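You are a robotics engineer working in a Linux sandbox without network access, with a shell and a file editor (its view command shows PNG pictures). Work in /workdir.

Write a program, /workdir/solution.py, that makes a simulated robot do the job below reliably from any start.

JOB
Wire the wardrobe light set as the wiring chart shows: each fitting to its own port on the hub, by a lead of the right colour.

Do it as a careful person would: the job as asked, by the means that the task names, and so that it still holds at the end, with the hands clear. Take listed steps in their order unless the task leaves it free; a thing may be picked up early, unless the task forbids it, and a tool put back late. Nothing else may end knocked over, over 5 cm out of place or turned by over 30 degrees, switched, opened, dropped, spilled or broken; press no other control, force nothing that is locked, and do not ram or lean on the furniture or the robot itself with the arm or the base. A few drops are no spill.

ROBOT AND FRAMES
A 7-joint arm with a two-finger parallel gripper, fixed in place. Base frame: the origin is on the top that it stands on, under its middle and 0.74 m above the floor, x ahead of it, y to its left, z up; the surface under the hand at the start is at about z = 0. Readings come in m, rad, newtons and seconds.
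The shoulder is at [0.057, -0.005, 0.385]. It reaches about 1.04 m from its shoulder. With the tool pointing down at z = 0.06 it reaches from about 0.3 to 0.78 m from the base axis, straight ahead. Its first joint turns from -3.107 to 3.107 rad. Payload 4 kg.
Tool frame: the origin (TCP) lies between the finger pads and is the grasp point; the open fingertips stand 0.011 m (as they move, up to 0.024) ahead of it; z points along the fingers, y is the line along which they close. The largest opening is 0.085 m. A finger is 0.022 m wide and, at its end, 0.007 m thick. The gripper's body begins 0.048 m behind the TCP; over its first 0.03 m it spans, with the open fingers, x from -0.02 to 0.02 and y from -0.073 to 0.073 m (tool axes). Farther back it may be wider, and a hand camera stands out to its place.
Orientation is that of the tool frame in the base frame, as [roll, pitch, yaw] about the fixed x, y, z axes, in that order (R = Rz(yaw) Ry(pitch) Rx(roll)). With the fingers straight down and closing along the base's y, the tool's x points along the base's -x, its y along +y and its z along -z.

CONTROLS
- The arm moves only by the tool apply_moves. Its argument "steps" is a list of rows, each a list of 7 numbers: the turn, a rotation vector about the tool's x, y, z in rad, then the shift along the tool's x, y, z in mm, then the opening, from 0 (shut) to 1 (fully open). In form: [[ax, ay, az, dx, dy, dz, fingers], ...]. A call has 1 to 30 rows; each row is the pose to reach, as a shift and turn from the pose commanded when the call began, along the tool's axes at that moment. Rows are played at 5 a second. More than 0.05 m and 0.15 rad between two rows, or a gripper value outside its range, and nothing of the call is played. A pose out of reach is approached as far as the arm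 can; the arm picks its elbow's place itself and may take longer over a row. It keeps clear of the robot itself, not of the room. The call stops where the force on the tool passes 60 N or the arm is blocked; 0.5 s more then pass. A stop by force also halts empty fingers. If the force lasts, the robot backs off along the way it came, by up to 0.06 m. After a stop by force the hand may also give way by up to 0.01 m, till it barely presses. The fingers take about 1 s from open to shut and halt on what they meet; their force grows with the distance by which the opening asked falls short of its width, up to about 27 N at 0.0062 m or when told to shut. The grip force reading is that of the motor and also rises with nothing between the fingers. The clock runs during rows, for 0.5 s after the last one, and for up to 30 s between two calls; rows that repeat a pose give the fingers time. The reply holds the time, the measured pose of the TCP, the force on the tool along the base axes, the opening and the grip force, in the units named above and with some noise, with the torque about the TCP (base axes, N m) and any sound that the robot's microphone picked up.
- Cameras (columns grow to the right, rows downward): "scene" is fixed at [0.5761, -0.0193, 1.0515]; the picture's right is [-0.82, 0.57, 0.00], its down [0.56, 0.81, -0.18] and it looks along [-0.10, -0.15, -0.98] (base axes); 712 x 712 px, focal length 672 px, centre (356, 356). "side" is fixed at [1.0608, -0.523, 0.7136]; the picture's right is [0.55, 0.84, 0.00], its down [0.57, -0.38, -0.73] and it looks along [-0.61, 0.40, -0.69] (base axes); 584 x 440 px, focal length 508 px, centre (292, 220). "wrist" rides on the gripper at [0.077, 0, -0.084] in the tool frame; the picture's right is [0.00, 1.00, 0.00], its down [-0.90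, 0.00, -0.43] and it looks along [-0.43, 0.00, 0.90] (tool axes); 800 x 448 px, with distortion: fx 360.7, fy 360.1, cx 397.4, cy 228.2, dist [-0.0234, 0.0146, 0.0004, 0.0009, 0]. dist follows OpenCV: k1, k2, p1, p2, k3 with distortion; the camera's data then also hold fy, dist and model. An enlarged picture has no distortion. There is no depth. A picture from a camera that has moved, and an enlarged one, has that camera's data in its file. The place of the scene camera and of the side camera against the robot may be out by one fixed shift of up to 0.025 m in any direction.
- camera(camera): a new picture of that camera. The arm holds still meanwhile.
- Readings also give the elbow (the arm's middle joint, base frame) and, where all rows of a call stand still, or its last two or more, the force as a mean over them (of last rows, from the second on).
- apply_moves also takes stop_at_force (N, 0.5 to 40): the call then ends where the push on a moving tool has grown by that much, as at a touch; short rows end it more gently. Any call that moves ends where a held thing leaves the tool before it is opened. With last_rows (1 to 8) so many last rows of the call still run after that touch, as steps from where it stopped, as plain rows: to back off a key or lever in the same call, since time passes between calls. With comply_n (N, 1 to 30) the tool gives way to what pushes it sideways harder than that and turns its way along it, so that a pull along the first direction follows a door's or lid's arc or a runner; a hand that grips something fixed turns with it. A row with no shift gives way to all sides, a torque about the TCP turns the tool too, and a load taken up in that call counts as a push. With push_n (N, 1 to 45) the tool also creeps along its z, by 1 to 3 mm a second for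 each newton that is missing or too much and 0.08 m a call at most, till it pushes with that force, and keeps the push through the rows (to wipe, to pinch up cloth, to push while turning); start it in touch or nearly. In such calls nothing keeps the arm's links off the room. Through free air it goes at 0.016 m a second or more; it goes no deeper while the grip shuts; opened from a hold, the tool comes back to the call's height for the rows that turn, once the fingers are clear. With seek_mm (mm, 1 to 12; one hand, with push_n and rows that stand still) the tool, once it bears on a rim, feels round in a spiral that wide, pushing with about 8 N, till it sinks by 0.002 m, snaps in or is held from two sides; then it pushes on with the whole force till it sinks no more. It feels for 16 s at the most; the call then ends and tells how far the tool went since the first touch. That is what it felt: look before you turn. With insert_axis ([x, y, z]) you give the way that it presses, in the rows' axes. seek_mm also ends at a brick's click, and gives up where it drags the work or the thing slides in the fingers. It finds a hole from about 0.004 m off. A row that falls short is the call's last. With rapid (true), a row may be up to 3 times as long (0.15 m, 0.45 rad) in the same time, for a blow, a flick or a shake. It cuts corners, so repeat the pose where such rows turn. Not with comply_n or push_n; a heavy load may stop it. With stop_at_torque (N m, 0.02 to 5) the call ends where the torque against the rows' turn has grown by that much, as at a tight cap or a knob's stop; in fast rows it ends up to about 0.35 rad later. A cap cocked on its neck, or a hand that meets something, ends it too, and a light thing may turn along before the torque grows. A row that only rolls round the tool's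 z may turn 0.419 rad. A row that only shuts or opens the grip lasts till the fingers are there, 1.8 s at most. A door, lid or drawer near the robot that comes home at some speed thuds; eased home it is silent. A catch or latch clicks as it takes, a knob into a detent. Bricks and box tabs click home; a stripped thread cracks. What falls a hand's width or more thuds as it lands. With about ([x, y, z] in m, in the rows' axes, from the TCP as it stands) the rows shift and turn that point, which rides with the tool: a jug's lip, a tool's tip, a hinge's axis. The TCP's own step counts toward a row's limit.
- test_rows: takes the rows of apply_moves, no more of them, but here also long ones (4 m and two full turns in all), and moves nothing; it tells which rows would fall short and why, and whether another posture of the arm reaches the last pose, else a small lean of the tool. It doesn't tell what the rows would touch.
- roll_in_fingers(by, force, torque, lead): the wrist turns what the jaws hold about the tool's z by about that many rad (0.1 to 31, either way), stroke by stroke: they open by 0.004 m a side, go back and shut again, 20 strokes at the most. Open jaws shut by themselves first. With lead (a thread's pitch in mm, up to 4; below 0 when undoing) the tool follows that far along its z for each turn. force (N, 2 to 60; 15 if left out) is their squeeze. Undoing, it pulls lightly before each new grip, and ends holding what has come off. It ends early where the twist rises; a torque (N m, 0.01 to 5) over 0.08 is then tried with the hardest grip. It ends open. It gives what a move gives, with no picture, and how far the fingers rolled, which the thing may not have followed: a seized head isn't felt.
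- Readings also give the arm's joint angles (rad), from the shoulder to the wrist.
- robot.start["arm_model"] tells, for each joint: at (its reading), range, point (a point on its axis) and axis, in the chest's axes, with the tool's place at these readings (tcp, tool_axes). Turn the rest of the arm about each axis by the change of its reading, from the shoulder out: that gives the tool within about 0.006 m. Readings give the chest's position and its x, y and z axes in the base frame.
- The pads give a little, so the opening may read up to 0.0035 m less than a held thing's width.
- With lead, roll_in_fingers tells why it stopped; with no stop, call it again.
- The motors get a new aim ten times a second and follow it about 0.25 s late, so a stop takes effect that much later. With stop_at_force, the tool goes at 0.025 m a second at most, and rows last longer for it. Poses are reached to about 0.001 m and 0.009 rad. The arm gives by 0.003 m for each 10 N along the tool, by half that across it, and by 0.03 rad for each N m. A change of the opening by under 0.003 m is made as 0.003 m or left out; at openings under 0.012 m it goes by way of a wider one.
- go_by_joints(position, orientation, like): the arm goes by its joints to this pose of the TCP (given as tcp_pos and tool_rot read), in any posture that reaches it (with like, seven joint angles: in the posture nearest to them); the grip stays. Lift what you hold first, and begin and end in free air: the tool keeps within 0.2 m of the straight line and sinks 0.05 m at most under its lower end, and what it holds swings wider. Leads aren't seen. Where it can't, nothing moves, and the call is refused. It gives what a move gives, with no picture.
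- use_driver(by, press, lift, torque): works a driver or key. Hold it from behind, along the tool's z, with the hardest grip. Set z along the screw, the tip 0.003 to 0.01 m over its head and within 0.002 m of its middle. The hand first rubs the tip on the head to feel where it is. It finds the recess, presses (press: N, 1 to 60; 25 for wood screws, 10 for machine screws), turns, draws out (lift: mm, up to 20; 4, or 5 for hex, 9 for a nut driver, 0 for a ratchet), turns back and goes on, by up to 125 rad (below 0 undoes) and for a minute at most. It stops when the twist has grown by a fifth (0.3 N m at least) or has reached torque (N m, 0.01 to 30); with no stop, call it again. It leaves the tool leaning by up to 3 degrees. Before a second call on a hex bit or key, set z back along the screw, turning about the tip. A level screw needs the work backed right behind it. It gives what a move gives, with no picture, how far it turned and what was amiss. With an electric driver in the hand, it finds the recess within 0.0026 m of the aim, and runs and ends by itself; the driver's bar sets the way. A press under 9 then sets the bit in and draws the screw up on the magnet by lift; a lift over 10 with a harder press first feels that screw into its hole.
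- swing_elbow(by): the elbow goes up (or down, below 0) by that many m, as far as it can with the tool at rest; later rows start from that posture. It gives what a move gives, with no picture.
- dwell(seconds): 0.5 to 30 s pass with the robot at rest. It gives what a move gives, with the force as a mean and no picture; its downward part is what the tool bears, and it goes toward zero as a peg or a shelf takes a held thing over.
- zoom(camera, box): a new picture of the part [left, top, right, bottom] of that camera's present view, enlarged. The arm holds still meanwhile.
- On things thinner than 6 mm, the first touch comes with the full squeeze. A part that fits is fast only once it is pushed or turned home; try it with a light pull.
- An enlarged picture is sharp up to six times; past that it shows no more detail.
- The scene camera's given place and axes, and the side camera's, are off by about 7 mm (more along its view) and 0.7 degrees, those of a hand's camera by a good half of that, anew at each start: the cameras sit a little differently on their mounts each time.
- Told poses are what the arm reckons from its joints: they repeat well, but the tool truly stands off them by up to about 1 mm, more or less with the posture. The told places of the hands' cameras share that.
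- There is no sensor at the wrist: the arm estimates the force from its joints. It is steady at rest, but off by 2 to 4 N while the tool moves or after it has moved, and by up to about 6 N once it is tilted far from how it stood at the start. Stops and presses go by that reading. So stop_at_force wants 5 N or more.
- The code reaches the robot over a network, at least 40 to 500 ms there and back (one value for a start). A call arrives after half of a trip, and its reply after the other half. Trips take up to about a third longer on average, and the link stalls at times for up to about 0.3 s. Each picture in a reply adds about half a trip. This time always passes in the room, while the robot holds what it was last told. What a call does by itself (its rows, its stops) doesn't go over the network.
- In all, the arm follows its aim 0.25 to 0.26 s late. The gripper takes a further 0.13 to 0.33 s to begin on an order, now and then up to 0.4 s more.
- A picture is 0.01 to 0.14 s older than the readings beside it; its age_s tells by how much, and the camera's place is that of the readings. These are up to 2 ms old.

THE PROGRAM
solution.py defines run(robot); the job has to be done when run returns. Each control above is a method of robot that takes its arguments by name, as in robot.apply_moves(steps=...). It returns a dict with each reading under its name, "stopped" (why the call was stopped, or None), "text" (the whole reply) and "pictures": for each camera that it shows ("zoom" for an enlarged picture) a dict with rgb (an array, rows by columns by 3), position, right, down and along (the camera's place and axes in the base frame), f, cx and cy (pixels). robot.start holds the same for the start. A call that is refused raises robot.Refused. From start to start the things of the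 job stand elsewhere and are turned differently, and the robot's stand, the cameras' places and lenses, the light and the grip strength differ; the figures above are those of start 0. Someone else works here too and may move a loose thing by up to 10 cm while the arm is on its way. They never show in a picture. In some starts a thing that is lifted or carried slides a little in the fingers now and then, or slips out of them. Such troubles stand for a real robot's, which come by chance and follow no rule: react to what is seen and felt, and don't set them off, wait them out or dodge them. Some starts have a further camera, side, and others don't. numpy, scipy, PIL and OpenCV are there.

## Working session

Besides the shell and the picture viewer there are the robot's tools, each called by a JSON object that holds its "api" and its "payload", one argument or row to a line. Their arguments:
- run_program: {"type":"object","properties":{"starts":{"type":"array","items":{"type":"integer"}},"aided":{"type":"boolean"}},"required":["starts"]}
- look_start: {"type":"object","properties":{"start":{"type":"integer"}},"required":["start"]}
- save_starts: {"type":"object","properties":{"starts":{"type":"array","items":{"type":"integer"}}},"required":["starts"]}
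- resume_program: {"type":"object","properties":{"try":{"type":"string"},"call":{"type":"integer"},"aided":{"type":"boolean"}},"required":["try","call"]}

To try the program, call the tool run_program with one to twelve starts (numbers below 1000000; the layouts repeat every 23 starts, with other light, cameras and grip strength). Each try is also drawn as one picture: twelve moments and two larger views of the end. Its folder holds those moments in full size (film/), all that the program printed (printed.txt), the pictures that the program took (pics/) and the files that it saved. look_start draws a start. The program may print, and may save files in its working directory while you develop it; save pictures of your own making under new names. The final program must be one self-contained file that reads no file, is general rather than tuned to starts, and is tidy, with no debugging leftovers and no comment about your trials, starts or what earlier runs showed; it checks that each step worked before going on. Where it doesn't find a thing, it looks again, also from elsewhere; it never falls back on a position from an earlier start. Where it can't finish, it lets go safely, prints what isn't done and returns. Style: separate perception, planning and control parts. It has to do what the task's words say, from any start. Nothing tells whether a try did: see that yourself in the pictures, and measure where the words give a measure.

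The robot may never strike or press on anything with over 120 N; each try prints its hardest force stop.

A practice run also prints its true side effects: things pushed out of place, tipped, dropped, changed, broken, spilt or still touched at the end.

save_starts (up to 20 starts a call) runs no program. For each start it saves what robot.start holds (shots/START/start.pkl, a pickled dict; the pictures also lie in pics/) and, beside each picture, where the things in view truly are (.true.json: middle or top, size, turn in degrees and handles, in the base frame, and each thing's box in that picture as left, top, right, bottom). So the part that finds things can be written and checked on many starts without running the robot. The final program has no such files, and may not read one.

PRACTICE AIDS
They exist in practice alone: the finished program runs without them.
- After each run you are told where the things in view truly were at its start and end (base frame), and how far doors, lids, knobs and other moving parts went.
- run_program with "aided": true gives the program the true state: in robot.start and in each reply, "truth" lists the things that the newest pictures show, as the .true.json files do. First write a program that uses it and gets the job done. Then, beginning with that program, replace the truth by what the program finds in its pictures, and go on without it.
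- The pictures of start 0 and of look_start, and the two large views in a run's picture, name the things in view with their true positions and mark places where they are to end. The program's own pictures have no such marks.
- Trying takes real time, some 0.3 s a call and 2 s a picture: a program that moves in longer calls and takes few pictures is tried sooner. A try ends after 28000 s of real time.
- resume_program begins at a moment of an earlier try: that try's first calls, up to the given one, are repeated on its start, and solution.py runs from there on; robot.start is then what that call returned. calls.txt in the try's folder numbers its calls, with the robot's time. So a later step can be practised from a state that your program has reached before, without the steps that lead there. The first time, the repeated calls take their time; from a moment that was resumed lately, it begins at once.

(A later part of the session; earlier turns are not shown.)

```bash
cd /workdir/dev; cat src/10_base.py src/20_picture.py src/30_kit.py
```

```text
"""Wire the wardrobe light set as its chart shows.

Perception finds the kit, reads the chart and locates plugs and cords.
Planning chooses grasps, places and arm paths that keep clear of the room.
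Control moves the arm, picks plugs up and pushes them home.
Lengths are in metres, angles in radians and forces in newtons.
"""
import itertools
import re
from collections import Counter
from dataclasses import dataclass, field, replace
from functools import partial
from operator import itemgetter

import cv2
import numpy as np
from scipy import ndimage
from scipy.optimize import least_squares, linear_sum_assignment
from scipy.spatial import cKDTree
from scipy.spatial.transform import Rotation

MM = 0.001
UP = np.array([0.0, 0.0, 1.0])

# The kit's frame: origin on the table under the middle of the hub's front face,
# x along the row of ports, y the way that plugs go in, z up.
HUB_NAMES = ("IN", "A", "B", "1", "2", "3")
FITTING_NAMES = ("LEFT DOOR", "SPOT", "DRIVER", "DRAWER", "RIGHT DOOR", "HINGE")
PORT_NAMES = HUB_NAMES + FITTING_NAMES
PORTS = MM * np.array([[x, 0, 32] for x in (-85, -51, -17, 17, 51, 85)]
                      + [[x, 90, 75] for x in (-225, -140, -40, 65, 150, 228)])
PORT_RADIUS = 3.2 * MM
PLATE_BOX = MM * np.array([[-125, 0, 0], [125, 90, 18]])
HUB_BOX = MM * np.array([[-106, 0, 18], [106, 40, 46]])
BATTEN_BOX = MM * np.array([[-268, 90, 0], [268, 157, 63]])
FITTING_BOXES = [MM * np.array([[x - half, 90, 63], [x + half, 90 + depth, 88]])
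                 for x, half, depth in zip(PORTS[6:, 0] / MM, (19, 29, 39, 35, 19, 22), (40, 64, 46, 44, 40, 40))]
DARK_FITTINGS = (0, 4)
WORK_AREA = np.array([[-0.58, -0.35, 0.0], [0.59, 0.19, 0.0]])

# The chart leans back behind the kit; places on it are (across, up its slope).
CHART_FOOT = MM * np.array([0, 167, 0])
CHART_SLOPE = np.array([0.0, np.sin(0.49), np.cos(0.49)])
CHART_HALF_WIDTH, CHART_LENGTH = 210 * MM, 306 * MM
CHART_FITTING_ENDS = np.c_[0.762 * PORTS[6:, 0], np.full(6, 216 * MM)]
CHART_HUB_ENDS = np.c_[1.553 * PORTS[:6, 0], np.full(6, 140 * MM)]

# A plug, measured along its axis from the middle of its body toward the pin.
BODY_HALF, BODY_RADIUS = 13 * MM, 5.5 * MM
PIN_TIP, PIN_RADIUS = 22 * MM, 2.6 * MM
TAIL_END, TAIL_RADII = -23 * MM, (4.0 * MM, 2.8 * MM)
CORD_RADIUS, CORD_LENGTH = 1.8 * MM, 0.36
LEAD_LENGTH = CORD_LENGTH - 2 * TAIL_END
COLOURS = ("red", "blue", "white")

# A seated plug's middle lies this far before its port; the catch that holds it begins this far before that.
SEATED, CATCH = 13.1 * MM, 3.4 * MM
# How far a plug that is home may seem to stand out, by sight alone and once it has snapped or been pressed hard.
HOME, NEARLY_HOME = 1.2 * MM, 2.3 * MM

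# The robot's own stand, in the base frame.
STAND_BOXES = [np.array([[-0.11, -0.135, 0.06], [0.12, 0.225, 0.102]]),
               np.array([[-0.115, -0.115, 0.0], [0.115, 0.115, 0.06]]),
               np.array([[-0.10, 0.13, 0.1], [-0.03, 0.20, 1.3]]),
               np.array([[0.01, -0.05, 0.1], [0.11, 0.05, 0.42]])]

# The hand, in the tool's frame: balls (x, y, z, radius) round its body, and points on the nearly shut fingers.
HAND_BALLS = MM * np.array([[0, 0, -75, 36], [0, 42, -75, 24], [0, -42, -75, 24], [0, 0, -120, 42], [0, 0, -165, 46],
                            [85, 0, -100, 30], [62, 25, -160, 28], [62, -25, -160, 28], [-55, 0, -105, 36],
                            [0, 0, -215, 46], [0, 0, -265, 50]])
FINGER_POINTS = MM * np.array([[x, side * y, z] for x in (-11, 11) for side in (-1, 0, 1)
                               for y, z in ((15, 23), (16, 6), (22, -14), (32, -20), (42, -27), (53, -48))])
FINGERTIP, FINGER_HALF, WRIST_LENGTH = 23.7 * MM, 11 * MM, 0.3095
WIDEST_GAP, PLUG_GAP, CORD_GAP = 85 * MM, 18 * MM, 14 * MM


# ----------------------------------------------------------------------------
# Geometry
# ----------------------------------------------------------------------------

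def norm(v):
    return np.linalg.norm(v, axis=-1)


def unit(v):
    v = np.asarray(v, float)
    return v / np.maximum(norm(v), 1e-12)[..., None]


def level(v):
    """The horizontal unit vector along v."""
    return unit([v[0], v[1], 0.0])


def heading(angle):
    return np.stack([np.cos(angle), np.sin(angle), np.zeros(np.shape(angle))], -1)


def bearing(v):
    return np.arctan2(v[..., 1], v[..., 0])


def wrapped(angle):
    return (angle + np.pi) % (2 * np.pi) - np.pi


def at_height(xy, z):
    xy = np.asarray(xy, float)[..., :2]
    return np.concatenate([xy, np.full(xy.shape[:-1] + (1,), z)], -1)


def turn(rotvec):
    return Rotation.from_rotvec(rotvec).as_matrix()


def turn_vector(rot):
    return Rotation.from_matrix(rot).as_rotvec()


def box_distance(points, box):
    """Signed distance of points from a box given by its low and high corner."""
    outside = np.maximum(box[0] - points, points - box[1])
    return norm(np.maximum(outside, 0)) + np.minimum(outside.max(-1), 0)


def box_between(starts, ends, box):
    """Whether the straight lines from starts to ends pass through a box."""
    low, high = ((corner - starts) / (ends - starts + 1e-12) for corner in box)
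    return np.maximum(np.minimum(low, high).max(-1), 0) < np.minimum(np.maximum(low, high).min(-1), 1)


def lattice(xs, ys):
    return np.stack(np.meshgrid(xs, ys), -1)


@dataclass(eq=False)
class Pose:
    pos: np.ndarray
    rot: np.ndarray

    def outer(self, points):
        return np.asarray(points) @ self.rot.T + self.pos

    def inner(self, points):
        return (np.asarray(points) - self.pos) @ self.rot

    def shifted(self, by):
        return Pose(self.pos + by, self.rot)

    def toward(self, other, share):
        swing = turn_vector(self.rot.T @ other.rot)
        return Pose(self.pos + share * (other.pos - self.pos), self.rot @ turn(share * swing))

    def angle_to(self, other):
        return norm(turn_vector(self.rot.T @ other.rot))


BASE = Pose(np.zeros(3), np.eye(3))


def chart_frame(kit):
    across = np.array([1.0, 0.0, 0.0])
    return Pose(kit.outer(CHART_FOOT), kit.rot @ np.c_[across, CHART_SLOPE, np.cross(across, CHART_SLOPE)])


class Setback(Exception):
    """A step did not work; the robot can look again and try something else."""


# ----------------------------------------------------------------------------
# Perception: pictures
# ----------------------------------------------------------------------------

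def bilinear(image, xy):
    """Values of an image at points (x, y), given in an array of any shape."""
    flat = np.asarray(xy, np.float32).reshape(-1, 2)
    rows = np.pad(flat, ((0, 256 - len(flat) % 256), (0, 0))).reshape(-1, 256, 2)
    values = cv2.remap(image, rows, None, cv2.INTER_LINEAR)
    return values.reshape((-1,) + image.shape[2:])[:len(flat)].reshape(np.shape(xy)[:-1] + image.shape[2:])


def ramp(x, zero, one):
    return np.clip((x - zero) / (one - zero), 0, 1)


def disc(radius):
    return cv2.getStructuringElement(cv2.MORPH_ELLIPSE, (2 * int(radius) + 1,) * 2)


class Picture:
    """A picture with its camera; for the hand's camera also the finger gap at the time."""

    def __init__(self, data, gap=None):
        left, _, right = np.linalg.svd(np.array([data["right"], data["down"], data["along"]], float).T)
        self.told = self.camera = Pose(np.array(data["position"], float), left @ right)
        self.rgb = np.asarray(data["rgb"], np.float32)
        self.focal = np.array([data["f"], data.get("fy", data["f"])])
        self.centre = np.array([data["cx"], data["cy"]]) - 0.5
        self.dist = np.array(data.get("dist", np.zeros(5)), float)
        self.gap = gap

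    def remount(self, error):
        """Correct the camera's told pose by a turn and a shift along its own axes."""
        self.camera = Pose(self.told.outer(error[3:]), self.told.rot @ turn(error[:3]))
        return self

    def project(self, points):
        local = self.camera.inner(points)
        depth = np.maximum(local[..., 2], 1e-3)
        x, y = np.clip(local[..., 0] / depth, -4, 4), np.clip(local[..., 1] / depth, -4, 4)
        if self.dist.any():
            k1, k2, p1, p2, k3 = self.dist
            r2 = np.minimum(x * x + y * y, 2.5)
            radial = 1 + r2 * (k1 + r2 * (k2 + r2 * k3))
            x, y = (x * radial + 2 * p1 * x * y + p2 * (r2 + 2 * x * x),
                    y * radial + 2 * p2 * x * y + p1 * (r2 + 2 * y * y))
        return np.stack([x, y], -1) * self.focal + self.centre

    def sample(self, points, image=None):
        return bilinear(self.rgb if image is None else image, self.project(points))

    def pixel_size(self, points):
        return norm(points - self.camera.pos) / self.focal[0]

    def open_view(self):
        """1 where the gripper does not hide the scene."""
        height, width = self.rgb.shape[:2]
        if self.gap is None:
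            return np.ones((height, width), np.float32)
        rays = (lattice(np.arange(width), np.arange(height)) - self.centre) / self.focal
        return np.float32(~behind_gripper(rays, self.gap))

    def hues(self):
        """Log ratios of red and of blue to green, and the log brightness."""
        red, green, blue = cv2.split(np.log(cv2.GaussianBlur(self.rgb, (0, 0), 0.6) + 10))
        return red - green, blue - green, (red + green + blue) / 3


def behind_gripper(rays, gap):
    """Whether rays (x, y at unit depth) of the hand's camera may meet the gripper."""
    across, down = np.abs(rays[..., 0]), rays[..., 1]
    tips = 0.06 + 0.04 * (gap / WIDEST_GAP) ** 2
    outer_edge = 4.6 * gap + np.where(down < 0.29, 0.08 + 0.42 * down, 1.3 * down)
    return (down > tips) & (across > 2.8 * gap - 0.04) & (across < outer_edge)

# ----------------------------------------------------------------------------
# Perception: the kit and its chart
# ----------------------------------------------------------------------------

def material_maps(picture):
    """Per material, 1 where a pixel looks like it, down to -1 where not, 0 where hidden."""
    red, blue, bright = picture.hues()
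    view = picture.open_view()
    table = ramp(red, -0.03, -0.09) * ramp(blue, 0.2, 0.1)
    usual = np.median(bright[table * view > 0.5]) if (table * view).mean() > 0.03 else np.median(bright)
    maps = {"table": table,
            "wood": ramp(blue, -0.2, -0.3) * ramp(red, 0.0, 0.06),
            "white": ramp(bright - usual, 0.15, 0.3) * ramp(np.abs(red), 0.13, 0.08) * ramp(blue, -0.25, -0.18),
            "dark": ramp(bright - usual, -0.3, -0.5)}
    return {name: np.float32((1.3 * share - 0.3 - 0.7 * table * (name != "table")) * view)
            for name, share in maps.items()}


def kit_swatches():
    """Points on and round the kit, each set with its material and weight."""
    def points(xs, ys, z):
        return MM * at_height(lattice(xs, ys).reshape(-1, 2), z)

    def tops(fittings):
        return np.vstack([points(PORTS[6 + k, 0] / MM + np.array([-11, 0, 11]), [100, 120], 88) for k in fittings])

    between = [-257, -190, -95, 14, 116, 187, 259]
    return [("white", 2, points(np.arange(-102, 103, 34), [6, 20, 34], 46)),
            ("white", 2, tops(k for k in range(6) if k not in DARK_FITTINGS)),
            ("dark", 1, tops(DARK_FITTINGS)),
            ("wood", 2, points(between, [98, 122, 148], 63)),
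            ("wood", 1, points([-118, 118], [10, 30, 50, 70], 18)),
            ("table", 1, np.vstack([points(np.arange(-120, 121, 30), [-22], 0),
                                    points([-250, -200, -150, 150, 200, 250], [10, 50], 0)]))]


def locate_kit(pictures, near=None):
    """The kit's pose to a few millimetres, and how well it matches the pictures (at most 1)."""
    swatches = kit_swatches()
    maps = [material_maps(picture) for picture in pictures]

    def best_of(middle, span, step, angles):
        offsets = np.arange(-span, span + step / 2, step)
        places = at_height(middle[:2] + lattice(offsets, offsets).reshape(-1, 2), 0)
        if len(places) > 2000:
            hub_white = sum(p.sample(places + 0.046 * UP, cv2.dilate(m["white"], disc(0.03 * p.focal[0]))) > 0.3
                            for p, m in zip(pictures, maps))
            near_wood = sum(p.sample(places + 0.018 * UP, cv2.dilate(m["wood"], disc(0.07 * p.focal[0]))) > 0.3
                            for p, m in zip(pictures, maps))
            likely = hub_white * near_wood > 0
            places = places[likely] if likely.any() else places[:1]
        scores = np.zeros((len(angles), len(places)))
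        for row, angle in zip(scores, angles):
            for material, weight, points in swatches:
                world = places[:, None] + points @ turn(angle * UP).T
                for picture, materials in zip(pictures, maps):
                    row += weight * picture.sample(world, materials[material]).mean(1)
        i, j = np.unravel_index(scores.argmax(), scores.shape)
        return places[j], angles[i], scores[i, j] / len(pictures) / sum(s[1] for s in swatches)

    if near is None:
        place, angle, _ = best_of(np.array([0.2, 0.0]), 0.85, 0.014, np.arange(0, 2 * np.pi, 0.1))
    else:
        angle = np.arctan2(near.rot[1, 0], near.rot[0, 0])
        place, angle, _ = best_of(near.pos, 0.07, 0.007, angle + np.linspace(-0.12, 0.12, 7))
    place, angle, score = best_of(place, 0.016, 0.002, angle + np.linspace(-0.07, 0.07, 15))
    return Pose(place, turn(angle * UP)), score


def find_port(picture, kit, port, reach):
    """The point of a port's face at which the picture shows its hole, or None."""
    expected = kit.outer(PORTS[port])
    facing = unit(expected - picture.camera.pos) @ kit.rot[:, 1]
    if facing < 0.3:
        return None
    pixel = picture.pixel_size(expected)
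    step = np.clip(pixel / 3, 0.08 * MM, 0.2 * MM)

    def square(half):
        offsets = step * np.arange(-round(half / step), round(half / step) + 1)
        return lattice(offsets, offsets)

    radius = norm(square(4.6 * MM))
    template = np.float32(radius > PORT_RADIUS)
    if port - 6 in DARK_FITTINGS:
        template *= radius < PORT_RADIUS + 0.8 * MM
    template = cv2.GaussianBlur(template, (0, 0), sigmaX=0.7 * pixel / step, sigmaY=0.7 * pixel / step / facing)
    face = expected + square(4.6 * MM + reach) @ kit.rot[:, [0, 2]].T
    patch = np.float32(np.sqrt(picture.sample(face).mean(-1)))
    match = cv2.matchTemplate(patch, template, cv2.TM_CCOEFF_NORMED)
    _, score, _, (col, row) = cv2.minMaxLoc(match)
    inside = 0 < min(row, col) and max(row, col) < len(match) - 1
    return face[row + len(template) // 2, col + len(template) // 2] if score > 0.65 and inside else None


def port_sightings(picture, kit, reach):
    """The ports that show in a picture, and their pixel places."""
    in_view = picture.sample(kit.outer(PORTS), cv2.erode(picture.open_view(), disc(8), borderValue=0)) > 0.99
    found = {port: find_port(picture, kit, port, reach) for port in np.flatnonzero(in_view)}
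    ports = [port for port, place in found.items() if place is not None]
    return ports, picture.project(np.reshape([found[port] for port in ports], (-1, 3)))


def calibrate(sightings, kit):
    """From (picture, ports, pixels) triples: the kit's pose, the camera's mounting error and the misfit in pixels."""
    spread = np.r_[[0.002, 0.002, 0.1, 0.03, 0.03, 0.0006], [0.005] * 3, [0.004] * 3,
                   ([0.0006] * 3 + [0.0003] * 3) * len(sightings)]

    def moved(change):
        return Pose(at_height(kit.pos, 0) + change[3:6], turn(change[:3]) @ upright)

    def misfits(x):
        change = x * spread
        ports = moved(change).outer(PORTS)
        return np.concatenate([(picture.remount(change[6:12] + own).project(ports[seen]) - pixels).ravel()
                               for (picture, seen, pixels), own in zip(sightings, change[12:].reshape(-1, 6))])

    def residuals(x, scale):
        misfit = misfits(x) / 0.25
        return np.r_[misfit / (1 + (misfit / scale) ** 2) ** 0.375, x]

    upright = turn(np.arctan2(kit.rot[1, 0], kit.rot[0, 0]) * UP)
    x = np.zeros(len(spread))
    for scale in (20, 2):
        x = least_squares(residuals, x, args=(scale,), max_nfev=25).x
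    misfit = np.median(np.abs(misfits(x)))
    error = (x * spread)[6:12]
    for picture, _, _ in sightings:
        picture.remount(error)
    return moved(x * spread), error, misfit


def chart_frame_lines():
    """Points on the lines round the chart's hub and fittings."""
    def outline(left, right, low, high):
        return np.vstack([lattice(np.arange(left, right, 9), [low, high]).reshape(-1, 2),
                          lattice([left, right], np.arange(low, high, 4)).reshape(-1, 2)])

    boxes = [outline(x - 27.5, x + 27.5, 231, 269) for x in CHART_FITTING_ENDS[:, 0] / MM]
    return at_height(MM * np.vstack(boxes + [outline(-167.5, 167.5, 84, 125)] * 2), 0)


def ink(picture, width):
    """How much darker each pixel is than the paper round it, from 0 to 1."""
    darkest = picture.rgb.min(-1)
    paper = cv2.morphologyEx(darkest, cv2.MORPH_CLOSE, disc(max(width, 2)))
    return np.float32(ramp((paper - darkest) / (paper + 40), 0.04, 0.3) * picture.open_view())


def locate_chart(picture, kit):
    """The chart's frame, and how much of its printed lines shows there (at most 1)."""
    usual, lines = chart_frame(kit), chart_frame_lines()
    pixel = picture.pixel_size(usual.outer([0, 0.18, 0]))
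    marks = ink(picture, 5 * MM / pixel)

    def frame(x, y, angle):
        return Pose(usual.pos + kit.rot @ [x, y, 0], turn(angle * UP) @ usual.rot)

    def ranked(middle, spans, step):
        sharp = cv2.GaussianBlur(marks, (0, 0), max(0.6 * step / pixel, 0.5))
        sharp -= cv2.GaussianBlur(marks, (0, 0), (step + 4 * MM) / pixel)
        xs, ys, angles = (m + np.arange(-s, s + d / 2, d) for m, s, d in zip(middle, spans, (step, step, step / 0.2)))
        places = lattice(xs, ys).reshape(-1, 2)
        shifts = at_height(places, 0) @ kit.rot.T
        scores = np.array([picture.sample(frame(0, 0, a).outer(lines) + shifts[:, None], sharp).mean(1) for a in angles])
        return sorted(((row.max(), *places[row.argmax()], a) for row, a in zip(scores, angles)), reverse=True)

    rough = ranked((0, 0.02, 0), (0.2, 0.08, 0.3), 4 * MM)[:4]
    chart = frame(*max(ranked(guess[1:], (6 * MM, 6 * MM, 0.025), 0.8 * MM)[0] for guess in rough)[1:])
    return chart, picture.sample(chart.outer(lines), cv2.dilate(marks, disc(1))).mean()


@dataclass(frozen=True)
class Wire:
    hub: int
    fitting: int
    colour: str

    def __str__(self):
        return f"{PORT_NAMES[self.fitting]} to {PORT_NAMES[self.hub]} ({self.colour})"


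def drawn_colour(line, paper):
    """The colour of a line, from pixels on it and on the paper beside it; None where it is unclear."""
    red, _, blue = np.log((np.median(line, (0, 1)) + 10) / (np.median(paper, (0, 1)) + 10))
    tint = blue - red
    return "white" if -0.1 < tint < 0.16 else "blue" if tint > 0.3 else "red" if tint < -0.3 else None


def read_chart(picture, chart):
    """The wires that the chart shows, or None where it cannot be read with certainty."""
    def strip(fitting, hub, offsets, image=None):
        line = np.linspace(CHART_FITTING_ENDS[fitting], CHART_HUB_ENDS[hub], 60)
        across = unit(line[-1] - line[0])[::-1] * [1, -1]
        return picture.sample(chart.outer(at_height(line[:, None] + MM * np.outer(offsets, across), 0)), image)

    def inked(fitting, hub):
        edges = [strip(fitting, hub, side * np.linspace(1, 4, 7), marks).max(1) for side in (-1, 1)]
        return np.mean(np.minimum(*edges) > 0.25)

    marks = ink(picture, 5 * MM / picture.pixel_size(chart.outer([0, 0.18, 0])))
    drawn = np.array([[inked(fitting, hub) for hub in range(6)] for fitting in range(6)])
    wires = []
    for fitting, hub in zip(*linear_sum_assignment(-drawn)):
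        colour = drawn_colour(strip(fitting, hub, [0]), strip(fitting, hub, [-10, 10]))
        if colour is None or drawn[fitting, hub] < max(0.8, np.delete(drawn[fitting], hub).max() + 0.15):
            return None
        wires.append(Wire(int(hub), 6 + int(fitting), colour))
    return wires
```

```bash
cd /workdir/dev; cat src/40_leads.py
```

```text
# ----------------------------------------------------------------------------
# Perception: leads
# ----------------------------------------------------------------------------

WHITE_LAYER, TABLE_LAYER = COLOURS.index("white"), len(COLOURS)


def colour_layers(picture, pixel):
    """How much each pixel looks like a red, blue or white lead, or like the table."""
    red, blue, bright = picture.hues()
    green = (red < -0.04) & (red + blue < -0.09) & (bright > 3.9)
    if green.mean() > 0.04:
        table = [np.median(channel[green]) for channel in (red, blue, bright)]
    else:
        table = [-0.16, -0.08, np.percentile(bright, 90) - 0.5]
    red, blue, bright = red - table[0], blue - table[1], bright - table[2]
    bare = ramp(red, 0.09, 0.05) * ramp(blue, 0.2, 0.12) * ramp(blue, -0.25, -0.15) * ramp(bright, -1.3, -1.0)
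    weight = np.float32(bare * ramp(bright, 0.35, 0.2))
    window = (2 * int(0.025 / pixel) + 1,) * 2
    shade = cv2.blur(weight * np.float32(bright), window) / (cv2.blur(weight, window) + 0.02)
    white = np.minimum.reduce([ramp(bright - shade, 0.08, 0.28), ramp(red, 0.04, 0.085), ramp(red, 0.36, 0.28),
                               ramp(blue, -0.12, -0.05), ramp(blue, 0.3, 0.2)])
    return np.float32(np.dstack([ramp(red, 0.4, 0.75) * ramp(red + blue, 0.25, 0.5),
                                 ramp(blue, 0.17, 0.42) * ramp(bright, -1.6, -1.3) * ramp(red, 0.25, 0.1),
                                 white, bare]))


@dataclass(eq=False)
class Piece:
    """A plug or a short piece of cord; its axis points toward the pin."""
    colour: str
    centre: np.ndarray
    axis: np.ndarray
    is_plug: bool = True

    @property
    def radius(self):
        return BODY_RADIUS if self.is_plug else CORD_RADIUS

    def at(self, along):
        return self.centre + np.multiply.outer(along, self.axis)


def mean_cover(sample, centres, axes, alongs, acrosses):
    """The mean of a layer, read by sample(points), over a grid round each pose (millimetres along and across)."""
    along, across = MM * lattice(alongs, acrosses).reshape(-1, 2).T
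    return sample(centres[..., None, :] + along[:, None] * axes[..., None, :]
                  + across[:, None] * unit(np.cross(UP, axes))[..., None, :]).mean(-1)


def clutter(sample, piece):
    """The share of the fingers' places beside a piece that leads take up."""
    acrosses = np.r_[7:10.5:0.5, 10.5:17] if piece.is_plug else np.arange(6, 16)
    return mean_cover(sample, piece.centre, piece.axis, np.arange(-15, 14), np.r_[-acrosses, acrosses])


def cord_likeness(sample, centres, axes):
    """How much a colour layer looks like a cord at each pose (at most 1)."""
    cover = partial(mean_cover, sample, centres, axes, np.arange(-10, 11, 2.5))
    return cover([-1.6, -0.8, 0, 0.8, 1.6]) - cover([-3.4, -2.6, 2.6, 3.4])


def plug_likeness(sample, centres, axes):
    """How much a colour layer looks like a plug at each pose (at most 1)."""
    cover = partial(mean_cover, sample, centres, axes)
    body = cover([-11, -5, 0, 5, 11], [-3.8, 0, 3.8])
    left, right = cover([-10, -3, 4, 11], [7.8]), cover([-10, -3, 4, 11], [-7.8])
    tail = 0.5 * cover([-15, -18], [-2.6, 2.6]) + 0.5 * cover([-21, -24, -27, -30], [0])
    ahead = 0.5 * cover([15.5, 18], [-4.4, 4.4]) + 0.5 * cover([24, 27, 30], [-1, 1])
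    return (1.6 * body - 1 + 0.4 * tail - 0.4 * ahead - 0.15 * cover([-17, -21], [-5.8, 5.8])
            - 0.4 * np.minimum(left, right) - 0.15 * np.maximum(left, right))


class TableMap:
    """The table seen from above, pieced together from pictures; a cell is a millimetre wide."""

    LOW, SIZE, HEIGHT = np.array([-0.72, -0.52]), (860, 1440), 3.5 * MM

    def __init__(self, kit):
        self.kit = kit
        self.layers = np.zeros(self.SIZE + (4,), np.float32)
        self.quality = np.zeros(self.SIZE, np.float32)
        self.source = np.zeros(self.SIZE, np.uint8)
        self.cameras = []

    def places(self, cells):
        return self.kit.outer(at_height(self.LOW + MM * np.asarray(cells), self.HEIGHT))

    def cells(self, places):
        return (self.kit.inner(places)[..., :2] - self.LOW) / MM

    def sample(self, places, image):
        return bilinear(image, self.cells(places))

    def add(self, picture, screens):
        """Paste a picture in, but for what the screens (boxes with their frames) hide."""
        def spread(values):
            return cv2.resize(np.float32(values), (cols, rows))

        def behind(boxes, margin):
            return np.any([box_between(frame.inner(eye), frame.inner(places), box + [[-margin], [margin]])
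                           for frame, box in boxes], 0)

        (rows, cols), eye = self.SIZE, picture.camera.pos
        places = self.places(lattice(np.arange(1.5, cols, 4), np.arange(1.5, rows, 4)))
        pixels = spread(picture.project(places))
        quality = spread(unit(eye - places)[..., 2] ** 2 * MM / picture.pixel_size(places) * ~behind(screens, 0.0))
        quality *= cv2.remap(picture.open_view(), pixels, None, cv2.INTER_LINEAR) > 0.99
        pixel = 1.2 * eye[2] / picture.focal[0]
        layers = colour_layers(picture, pixel)
        broad = cv2.morphologyEx(np.uint8(layers[..., WHITE_LAYER] > 0.3), cv2.MORPH_OPEN, np.ones((int(0.03 / pixel),) * 2))
        layers[..., WHITE_LAYER] *= cv2.dilate(broad, disc(3)) == 0
        layers = cv2.remap(layers, pixels, None, cv2.INTER_LINEAR)
        layers[..., WHITE_LAYER] *= 1 - spread(behind([(self.kit, box) for box in (HUB_BOX, BATTEN_BOX, *FITTING_BOXES)], 3 * MM))
        better = quality > 1.25 * self.quality
        self.layers[better], self.quality[better], self.source[better] = layers[better], quality[better], len(self.cameras)
        self.cameras.append(eye)

    def top(self):
        """Where the table is."""
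        bare = cv2.morphologyEx(np.uint8(self.layers[..., TABLE_LAYER] > 0.5), cv2.MORPH_OPEN, np.ones((9, 9)))
        _, labels, stats, _ = cv2.connectedComponentsWithStats(cv2.dilate(bare, np.ones((25, 25))))
        areas = np.r_[0, stats[1:, cv2.CC_STAT_AREA]]
        points = cv2.findNonZero(bare * (areas > 0.15 * areas.max())[labels])
        mask = np.zeros(self.SIZE, np.uint8)
        if points is not None:
            cv2.fillConvexPoly(mask, cv2.convexHull(points), 1)
        return mask

    def ray_from(self, place):
        col, row = np.clip(np.int32(self.cells(place)), 0, np.array(self.SIZE[::-1]) - 1)
        return self.cameras[self.source[row, col]] - place

    def showing_place(self, point):
        """Where a point above the table shows on the map."""
        ray = self.ray_from(point)
        return point + (self.HEIGHT - point[2]) / ray[2] * ray

    def resting_place(self, place, radius):
        """Where a thing that shows at a place truly lies, as it may rest on the kit."""
        ray = self.ray_from(place)
        points = place + np.outer((radius + np.linspace(0.1, 0, 201) - place[2]) / ray[2], ray)
        return points[np.argmax(points[:, 2] <= support_height(self.kit, points) + radius + 1e-4)]


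def support_height(kit, places):
    """The height of the table or of the kit's top at each place."""
    flat = kit.inner(places)[..., :2]
    return np.max([box[1, 2] * ((flat > box[0, :2]) & (flat < box[1, :2])).all(-1)
                   for box in (PLATE_BOX, HUB_BOX, BATTEN_BOX, *FITTING_BOXES)], 0)


def find_plugs(table, layer, colour):
    """The plugs of one colour on the map, the clearest first."""
    thick = cv2.GaussianBlur(layer, (0, 0), 3.0)
    cells = 2 * np.argwhere(thick[::2, ::2] > 0.68)[:4000, ::-1]
    if not len(cells):
        return []

    def sample(points):
        return table.sample(points, layer)

    def best_axes(centres, angles):
        scores = plug_likeness(sample, centres[:, None], heading(angles)[None])
        return scores.max(1), angles[scores.argmax(1)]

    centres = table.places(cells)
    scores, angles = best_axes(centres, np.arange(0, 2 * np.pi, np.pi / 18))
    nudges = at_height(0.7 * MM * lattice(np.arange(-3, 4), np.arange(-3, 4)).reshape(-1, 2), 0)
    plugs = []
    while scores.max() > 0.35:
        k = scores.argmax()
        fine, fine_angles = best_axes(centres[k] + nudges, angles[k] + np.linspace(-0.15, 0.15, 11))
        plug = Piece(colour, centres[k] + nudges[fine.argmax()], heading(fine_angles[fine.argmax()]))
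        offsets = centres - plug.centre
        scores[(np.abs(offsets @ plug.axis) < 0.026) & (norm(np.cross(offsets, plug.axis)) < 0.008)] = 0
        if fine.max() > 0.5:
            plugs.append(plug)
    return plugs


@dataclass(eq=False)
class Cord:
    """A stretch of cord from a plug to wherever it could be followed, which may be the far plug."""
    plug: Piece
    points: np.ndarray
    far_plug: Piece = None

    STEP = 4 * MM

    def whole(self):
        """The line from pin to pin, as far as it is known."""
        return np.vstack([self.plug.at(PIN_TIP), self.points] + ([self.far_plug.at(PIN_TIP)] if self.far_plug else []))

    def join(self, other):
        """Make whole cords of two stretches that end together, as at a kink."""
        misfit = abs((len(self.points) + len(other.points)) * self.STEP - CORD_LENGTH)
        if not self.far_plug and not other.far_plug and norm(self.points[-1] - other.points[-1]) < 0.035 and misfit < 0.07:
            self.points = np.vstack([self.points, other.points[::-1]])
            other.points, self.far_plug, other.far_plug = self.points[::-1], other.plug, self.plug

    def may_be(self, other):
        """Whether both may belong to the same lead."""
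        return self is other or (self.plug.colour == other.plug.colour
                                 and self.far_plug in (None, other.plug) and other.far_plug in (None, self.plug))


def cord_gains(table, layer):
    """What following a cord gains at each cell: most on its middle, a loss on the bare table."""
    near = cv2.GaussianBlur(layer, (0, 0), 1.1)
    ridge = near - 0.35 * cv2.GaussianBlur(layer, (0, 0), 3.0)
    return np.float32(np.minimum(2.0 * ridge, 1.1 + 0.3 * ridge) - 0.3 - 0.7 * table.layers[..., TABLE_LAYER] * (1 - near))


def follow_cord(table, gains, start, ends):
    """The smooth line along which a cord runs from a plug, perhaps to one of the plugs in ends."""
    bends = np.array([-0.42, -0.28, -0.16, -0.07, 0, 0.07, 0.16, 0.28, 0.42])
    paths, angles, totals = start.at(TAIL_END)[None, None], bearing(-start.axis[None]), np.zeros(1)
    best = (0.0, paths[0], None)
    for step in range(1, int(1.1 * CORD_LENGTH / Cord.STEP)):
        angles = (angles[:, None] + bends).ravel()
        parents = np.repeat(np.arange(len(paths)), len(bends))
        ways = heading(angles)
        places = paths[parents, -1] + Cord.STEP * ways
        gain = (table.sample(places, gains) + table.sample(places - 0.5 * Cord.STEP * ways, gains)) / 2
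        if step > 8:
            gain -= 1.2 * (norm(paths[parents, :-6] - places[:, None]).min(1) < 2.8 * MM)
        for plug in ends:
            gain -= 1.5 * (norm(places[:, None] - plug.at(MM * np.array([-14, -7, 0, 7]))).min(1) < 5 * MM)
        totals = totals[parents] + gain - 5 * np.tile(bends, len(paths)) ** 2
        order = np.argsort(-totals)
        keys = np.round(np.c_[places[order, :2] / (2 * MM), angles[order] / 0.2])
        keep = order[np.sort(np.unique(keys, axis=0, return_index=True)[1])[:70]]
        paths = np.concatenate([paths[parents[keep]], places[keep, None]], 1)
        angles, totals, ways = angles[keep], totals[keep], ways[keep]
        if totals[0] > best[0]:
            best = (totals[0], paths[0], None)
        misfit = abs(step * Cord.STEP - CORD_LENGTH)
        for plug in ends if misfit < 0.06 else ():
            arrived = np.flatnonzero((norm(paths[:, -1] - plug.at(TAIL_END)) < 4.5 * MM) & (ways @ plug.axis > 0.7))
            if len(arrived) and totals[arrived[0]] + 25 - 200 * misfit > best[0]:
                best = (totals[arrived[0]] + 25 - 200 * misfit, paths[arrived[0]], plug)
        if totals[0] < best[0] - (30 if best[2] else 9):
            break
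    return Cord(start, *best[1:])


class Scene:
    """What lies on the table: the plugs of some colours with their cords, and the free room."""

    def __init__(self, table, colours, plugged):
        self.table, self.top = table, table.top()
        self.layers = {colour: table.layers[..., COLOURS.index(colour)] * self.top for colour in colours}
        self.leads = np.float32(table.layers[..., :TABLE_LAYER].max(-1))
        self.edge = MM * cv2.distanceTransform(self.top, cv2.DIST_L2, 3)
        self.loose, self.seated = [], {}
        for colour in colours:
            self.trace(colour, [port for port in plugged if plugged[port] == colour])
        pins = [np.int32(table.cells(cord.plug.at([BODY_HALF, PIN_TIP]))) for cord in self.loose]
        cv2.polylines(self.leads, pins, False, 1.0, 6)

    def trace(self, colour, ports):
        def shows(plug, seat):
            return norm(np.cross(unit(table.ray_from(plug.centre)), seat - plug.centre)) < 0.016

        table, layer, inward = self.table, self.layers[colour], self.table.kit.rot[:, 1]
        seats = dict(zip(ports, table.kit.outer(PORTS[ports]) - SEATED * inward))
        found = find_plugs(table, layer, colour)[:14]
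        loose = [plug for plug in found if not any(shows(plug, seat) for seat in seats.values())]
        seated = {port: next((plug for plug in found if shows(plug, seat) and plug.axis @ inward > 0.9),
                             Piece(colour, table.showing_place(seat), inward)) for port, seat in seats.items()}
        gains, plugs = cord_gains(table, layer), loose + list(seated.values())
        cords = {plug: follow_cord(table, gains, plug, [other for other in plugs if other is not plug]) for plug in plugs}
        for first, second in itertools.combinations(cords.values(), 2):
            first.join(second)
        self.loose += [cords[plug] for plug in loose]
        self.seated.update({port: cords[plug] for port, plug in seated.items()})

    def crossings(self, cord):
        """About how many cords of other colours lie over a cord."""
        points = np.linspace(cord.points[:-1], cord.points[1:], 4, endpoint=False)
        hidden = (self.leads_at(points) > 0.5) & (self.colour_at(points, cord.plug.colour) < 0.3)
        return min(hidden.sum() * Cord.STEP / 4 / (2 * CORD_RADIUS), 3)

    def colour_at(self, places, colour):
        return self.table.sample(places, self.layers[colour])

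    def leads_at(self, places):
        return self.table.sample(places, self.leads)

    def edge_distance(self, places):
        return self.table.sample(places, self.edge)

    def room_without(self, cord):
        """A function that tells the free room round places once a lead has been lifted."""
        bare = np.uint8(self.table.layers[..., TABLE_LAYER] > 0.3)
        leads = cv2.morphologyEx(np.uint8(self.leads > 0.6), cv2.MORPH_OPEN, np.ones((2, 2)))
        for image, value in ((bare, 1), (leads, 0)):
            cv2.polylines(image, [np.int32(self.table.cells(cord.whole()))], False, value, 18)
        free = MM * cv2.distanceTransform(cv2.medianBlur(bare, 9) * (1 - leads), cv2.DIST_L2, 3)
        return partial(self.table.sample, image=np.float32(np.minimum(free, self.edge - 0.03)))


def plug_outline(centre, axis, eye, parts):
    """Points on a plug's outline as seen from the eye, and points just outside them."""
    toward = eye - centre - ((eye - centre) @ axis) * axis
    near, side = unit(toward), unit(np.cross(axis, toward))
    behind = (eye - centre) @ axis < 0
    on, off = [], []

    def flanks(alongs, radii):
        for sign in (-1, 1):
            lean = radii / norm(toward)
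            outward = np.outer(lean, near) + np.outer(sign * np.sqrt(1 - lean ** 2), side)
            on.append(centre + np.outer(alongs, axis) + radii[:, None] * outward)
            off.append(outward)

    def rim(along, radius, angles, end):
        half = 1 if behind == (end > 0) else -1
        points = centre + along * axis + radius * (np.outer(half * np.cos(angles), near) + np.outer(np.sin(angles), side))
        tangents = np.outer(-half * np.sin(angles), near) + np.outer(np.cos(angles), side)
        outward = unit(np.cross(tangents, eye - points))
        on.append(points)
        off.append(outward * np.sign(end * outward @ axis)[:, None])

    rim(BODY_HALF, BODY_RADIUS - 0.4 * MM, np.linspace(-1.1, 1.1, 14), 1)
    rim(-BODY_HALF, BODY_RADIUS - 0.6 * MM, np.outer([-1, 1], np.linspace(1.0, 1.3, 5)).ravel(), -1)
    rim(TAIL_END, TAIL_RADII[1], np.outer([-1, 1], np.linspace(0.9, 1.15, 3)).ravel(), -1)
    alongs = np.linspace(-16 * MM, TAIL_END + MM, 7)
    flanks(alongs, np.interp(alongs, [TAIL_END, -BODY_HALF], TAIL_RADII[::-1]))
    if "body" in parts:
        flanks(np.linspace(-12 * MM, 12 * MM, 16), np.full(16, BODY_RADIUS))
    coloured = sum(map(len, on))
    if "pin" in parts:
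        flanks(np.linspace(17.5 * MM, 19 * MM, 3), np.full(3, PIN_RADIUS))
        ball = centre + (PIN_TIP - PIN_RADIUS) * axis
        onward = unit(np.cross(eye - ball, side))
        angles = np.linspace(-1.2, 1.2, 9)
        outward = np.outer(np.cos(angles), onward * np.sign(onward @ axis)) + np.outer(np.sin(angles), side)
        on.append(ball + PIN_RADIUS * outward)
        off.append(outward)
    return np.vstack(on), np.vstack(off), coloured


def edge_strengths(picture, colour, points, outward, coloured, offsets):
    """How well an edge of the plug shows at offsets outward from each outline point."""
    width = max(0.9 * picture.pixel_size(points[0]), 0.15 * MM)
    inner, outer = (picture.sample(points[:, None] + (offsets + d)[:, None] * outward[:, None]) for d in (-width, width))
    change = np.sqrt(inner + 5) - np.sqrt(outer + 5)
    tint = {"red": [1.0, -0.8, -0.2], "blue": [-0.6, -0.4, 1.0], "white": [0.8, -0.3, 0.5]}[colour]
    strength = np.maximum(change @ tint, 0.3 * norm(change))
    strength[coloured:] = 0.6 * norm(change[coloured:])
    return strength


def fit_outline(pictures, colour, pose_of, start, spread, parts, reaches):
    """Fit a plug's outline to the pictures' edges.

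    pose_of(x) gives the centre and the axis; x is expected within spread of zero.
    Returns x and the share of the outline that lies on an edge.
    """
    x = np.array(start, float)
    for reach in reaches:
        offsets = np.linspace(-reach, reach, 31)
        slopes, gaps, weights = [], [], []
        for picture in pictures:
            points, outward, coloured = plug_outline(*pose_of(x), picture.camera.pos, parts)
            strength = edge_strengths(picture, colour, points, outward, coloured, offsets)
            strength *= np.exp(-0.5 * (offsets / reach) ** 2)
            gaps.append(offsets[strength.argmax(1)])
            weights.append(ramp(strength.max(1), 0.15, 0.7))
            slopes.append(np.array([((plug_outline(*pose_of(x + d), picture.camera.pos, parts)[0] - points) * outward).sum(1)
                                    for d in 1e-3 * np.diag(spread)]).T / 1e-3)
        slopes, gaps, weights = np.clip(np.vstack(slopes), -0.05, 0.05), np.concatenate(gaps), np.concatenate(weights)
        change, scale = np.zeros(len(x)), max(0.2 * reach, 0.15 * MM)
        for _ in range(6):
            trust = weights / (1 + ((gaps - slopes @ change) / scale) ** 2) / (2 * scale) ** 2
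            change = np.linalg.solve(slopes.T * trust @ slopes + np.eye(len(x)), slopes.T * trust @ gaps - x / spread)
        x += change * spread
    return x, np.mean((weights > 0.3) & (np.abs(gaps - slopes @ change) < 0.4 * MM))


def measure_piece(pictures, expected):
    """From two close pictures, a lying piece's pose and the clutter beside it; None where it is not there."""
    layers = [colour_layers(picture, picture.pixel_size(expected.centre)) for picture in pictures]
    first, second = (partial(picture.sample, image=layer[..., COLOURS.index(expected.colour)].copy())
                     for picture, layer in zip(pictures, layers))
    likeness = plug_likeness if expected.is_plug else cord_likeness
    centre, axis = expected.centre, expected.axis
    for step, count, swing in ((1.5 * MM, 14, 0.4), (0.3 * MM, 6, 0.08)):
        offsets = step * np.arange(-count, count + 1)
        centres = centre + lattice(offsets if expected.is_plug else [0], offsets).reshape(-1, 2) @ [axis, np.cross(UP, axis)]
        axes = heading(bearing(axis) + np.linspace(-swing, swing, 9))
        scores = likeness(first, centres[:, None], axes[None]) - 12 * norm(centres - centre)[:, None]
        i, j = np.unravel_index(scores.argmax(), scores.shape)
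        centre, axis = centres[i], axes[j]
    ray = unit(pictures[0].camera.pos - centre)
    heights, slopes = np.arange(expected.radius, 0.1, 0.5 * MM), np.linspace(-0.7, 0.7, 15)
    centres, axes = centre + np.outer((heights - centre[2]) / ray[2], ray), unit(axis + np.outer(slopes, ray))
    scores = np.mean([likeness(sample, centres[:, None], axes[None]) for sample in (first, second)], 0)
    sunk = np.abs(axes[:, 2]) * (0.012 if expected.is_plug else 0.03) > heights[:, None] - expected.radius + MM
    i, j = np.unravel_index(np.argmax(scores - 2 * heights[:, None] - 0.15 * np.abs(slopes) - sunk), scores.shape)
    centre, axis, found = centres[i], axes[j], scores[i, j] > 0.4
    if found and expected.is_plug:
        def pose_of(x):
            return centres[i] + x[:3], unit(axes[j] + x[3] * np.cross(UP, axes[j]) + x[4] * UP)

        x, share = fit_outline(pictures, expected.colour, pose_of, np.zeros(5), np.array([0.004, 0.004, 0.006, 0.2, 0.3]),
                               ["body"], MM * np.array([2.0, 1.4, 1.0, 0.7, 0.7]))
        (centre, axis), found = pose_of(x), share > 0.5
    piece = replace(expected, centre=centre, axis=axis)
    return (piece, clutter(partial(pictures[0].sample, image=layers[0][..., :TABLE_LAYER].max(-1)), piece)) if found else None


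def measure_held_plug(picture, tool, held):
    """The pose in the tool's frame of the plug between the fingers; its distance from the camera is taken from held."""
    def moved(x):
        return replace(held, centre=held.centre + x[0] * across + [0, x[1], 0], axis=turn([0, x[2], 0]) @ held.axis)

    def pose_of(x):
        return tool.outer(moved(x).centre), tool.rot @ moved(x).axis

    across, spread = unit(np.cross(held.centre - tool.inner(picture.camera.pos), [0, 1, 0])), np.array([0.004, 0.001, 0.15])
    fits = []
    for pitches, enough in (([0.0], 0.85), ([-0.25, 0.25, -0.5, 0.5], 0.65)):
        fits += [fit_outline([picture], held.colour, pose_of, [along, 0, pitch], spread, ["pin"], MM * np.array([1.8, 1.2, 0.7, 0.5]))
                 for along, pitch in itertools.product(MM * np.arange(-6, 7, 2), pitches)]
        x, share = max(fits, key=lambda fit: fit[1] - 0.02 * norm(fit[0] / spread))
        if share > enough:
            return moved(x)
    return None


def measure_plugged(picture, kit, mouth, colour, parts):
    """The pose of the plug whose pin is in a port, or None where no such plug shows there."""
    def pose_of(x):
        axis = kit.rot @ unit([x[2], 1, x[3]])
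        return mouth + x[1] * kit.rot[:, 0] - (SEATED + x[0]) * axis, axis

    fits = [fit_outline([picture], colour, pose_of, [gap, 0, 0, 0], np.array([0.006, 0.001, 0.06, 0.12]), parts,
                        MM * np.array([2.0, 1.4, 1.0, 0.7, 0.7])) for gap in (0, CATCH, 2 * CATCH)]
    x, share = max(fits, key=lambda fit: fit[1])
    return Piece(colour, *pose_of(x)) if share > 0.55 else None


def seat_gap(plug, mouth):
    """How far a plug stands out from its seat."""
    return (mouth - plug.centre) @ plug.axis - SEATED
```

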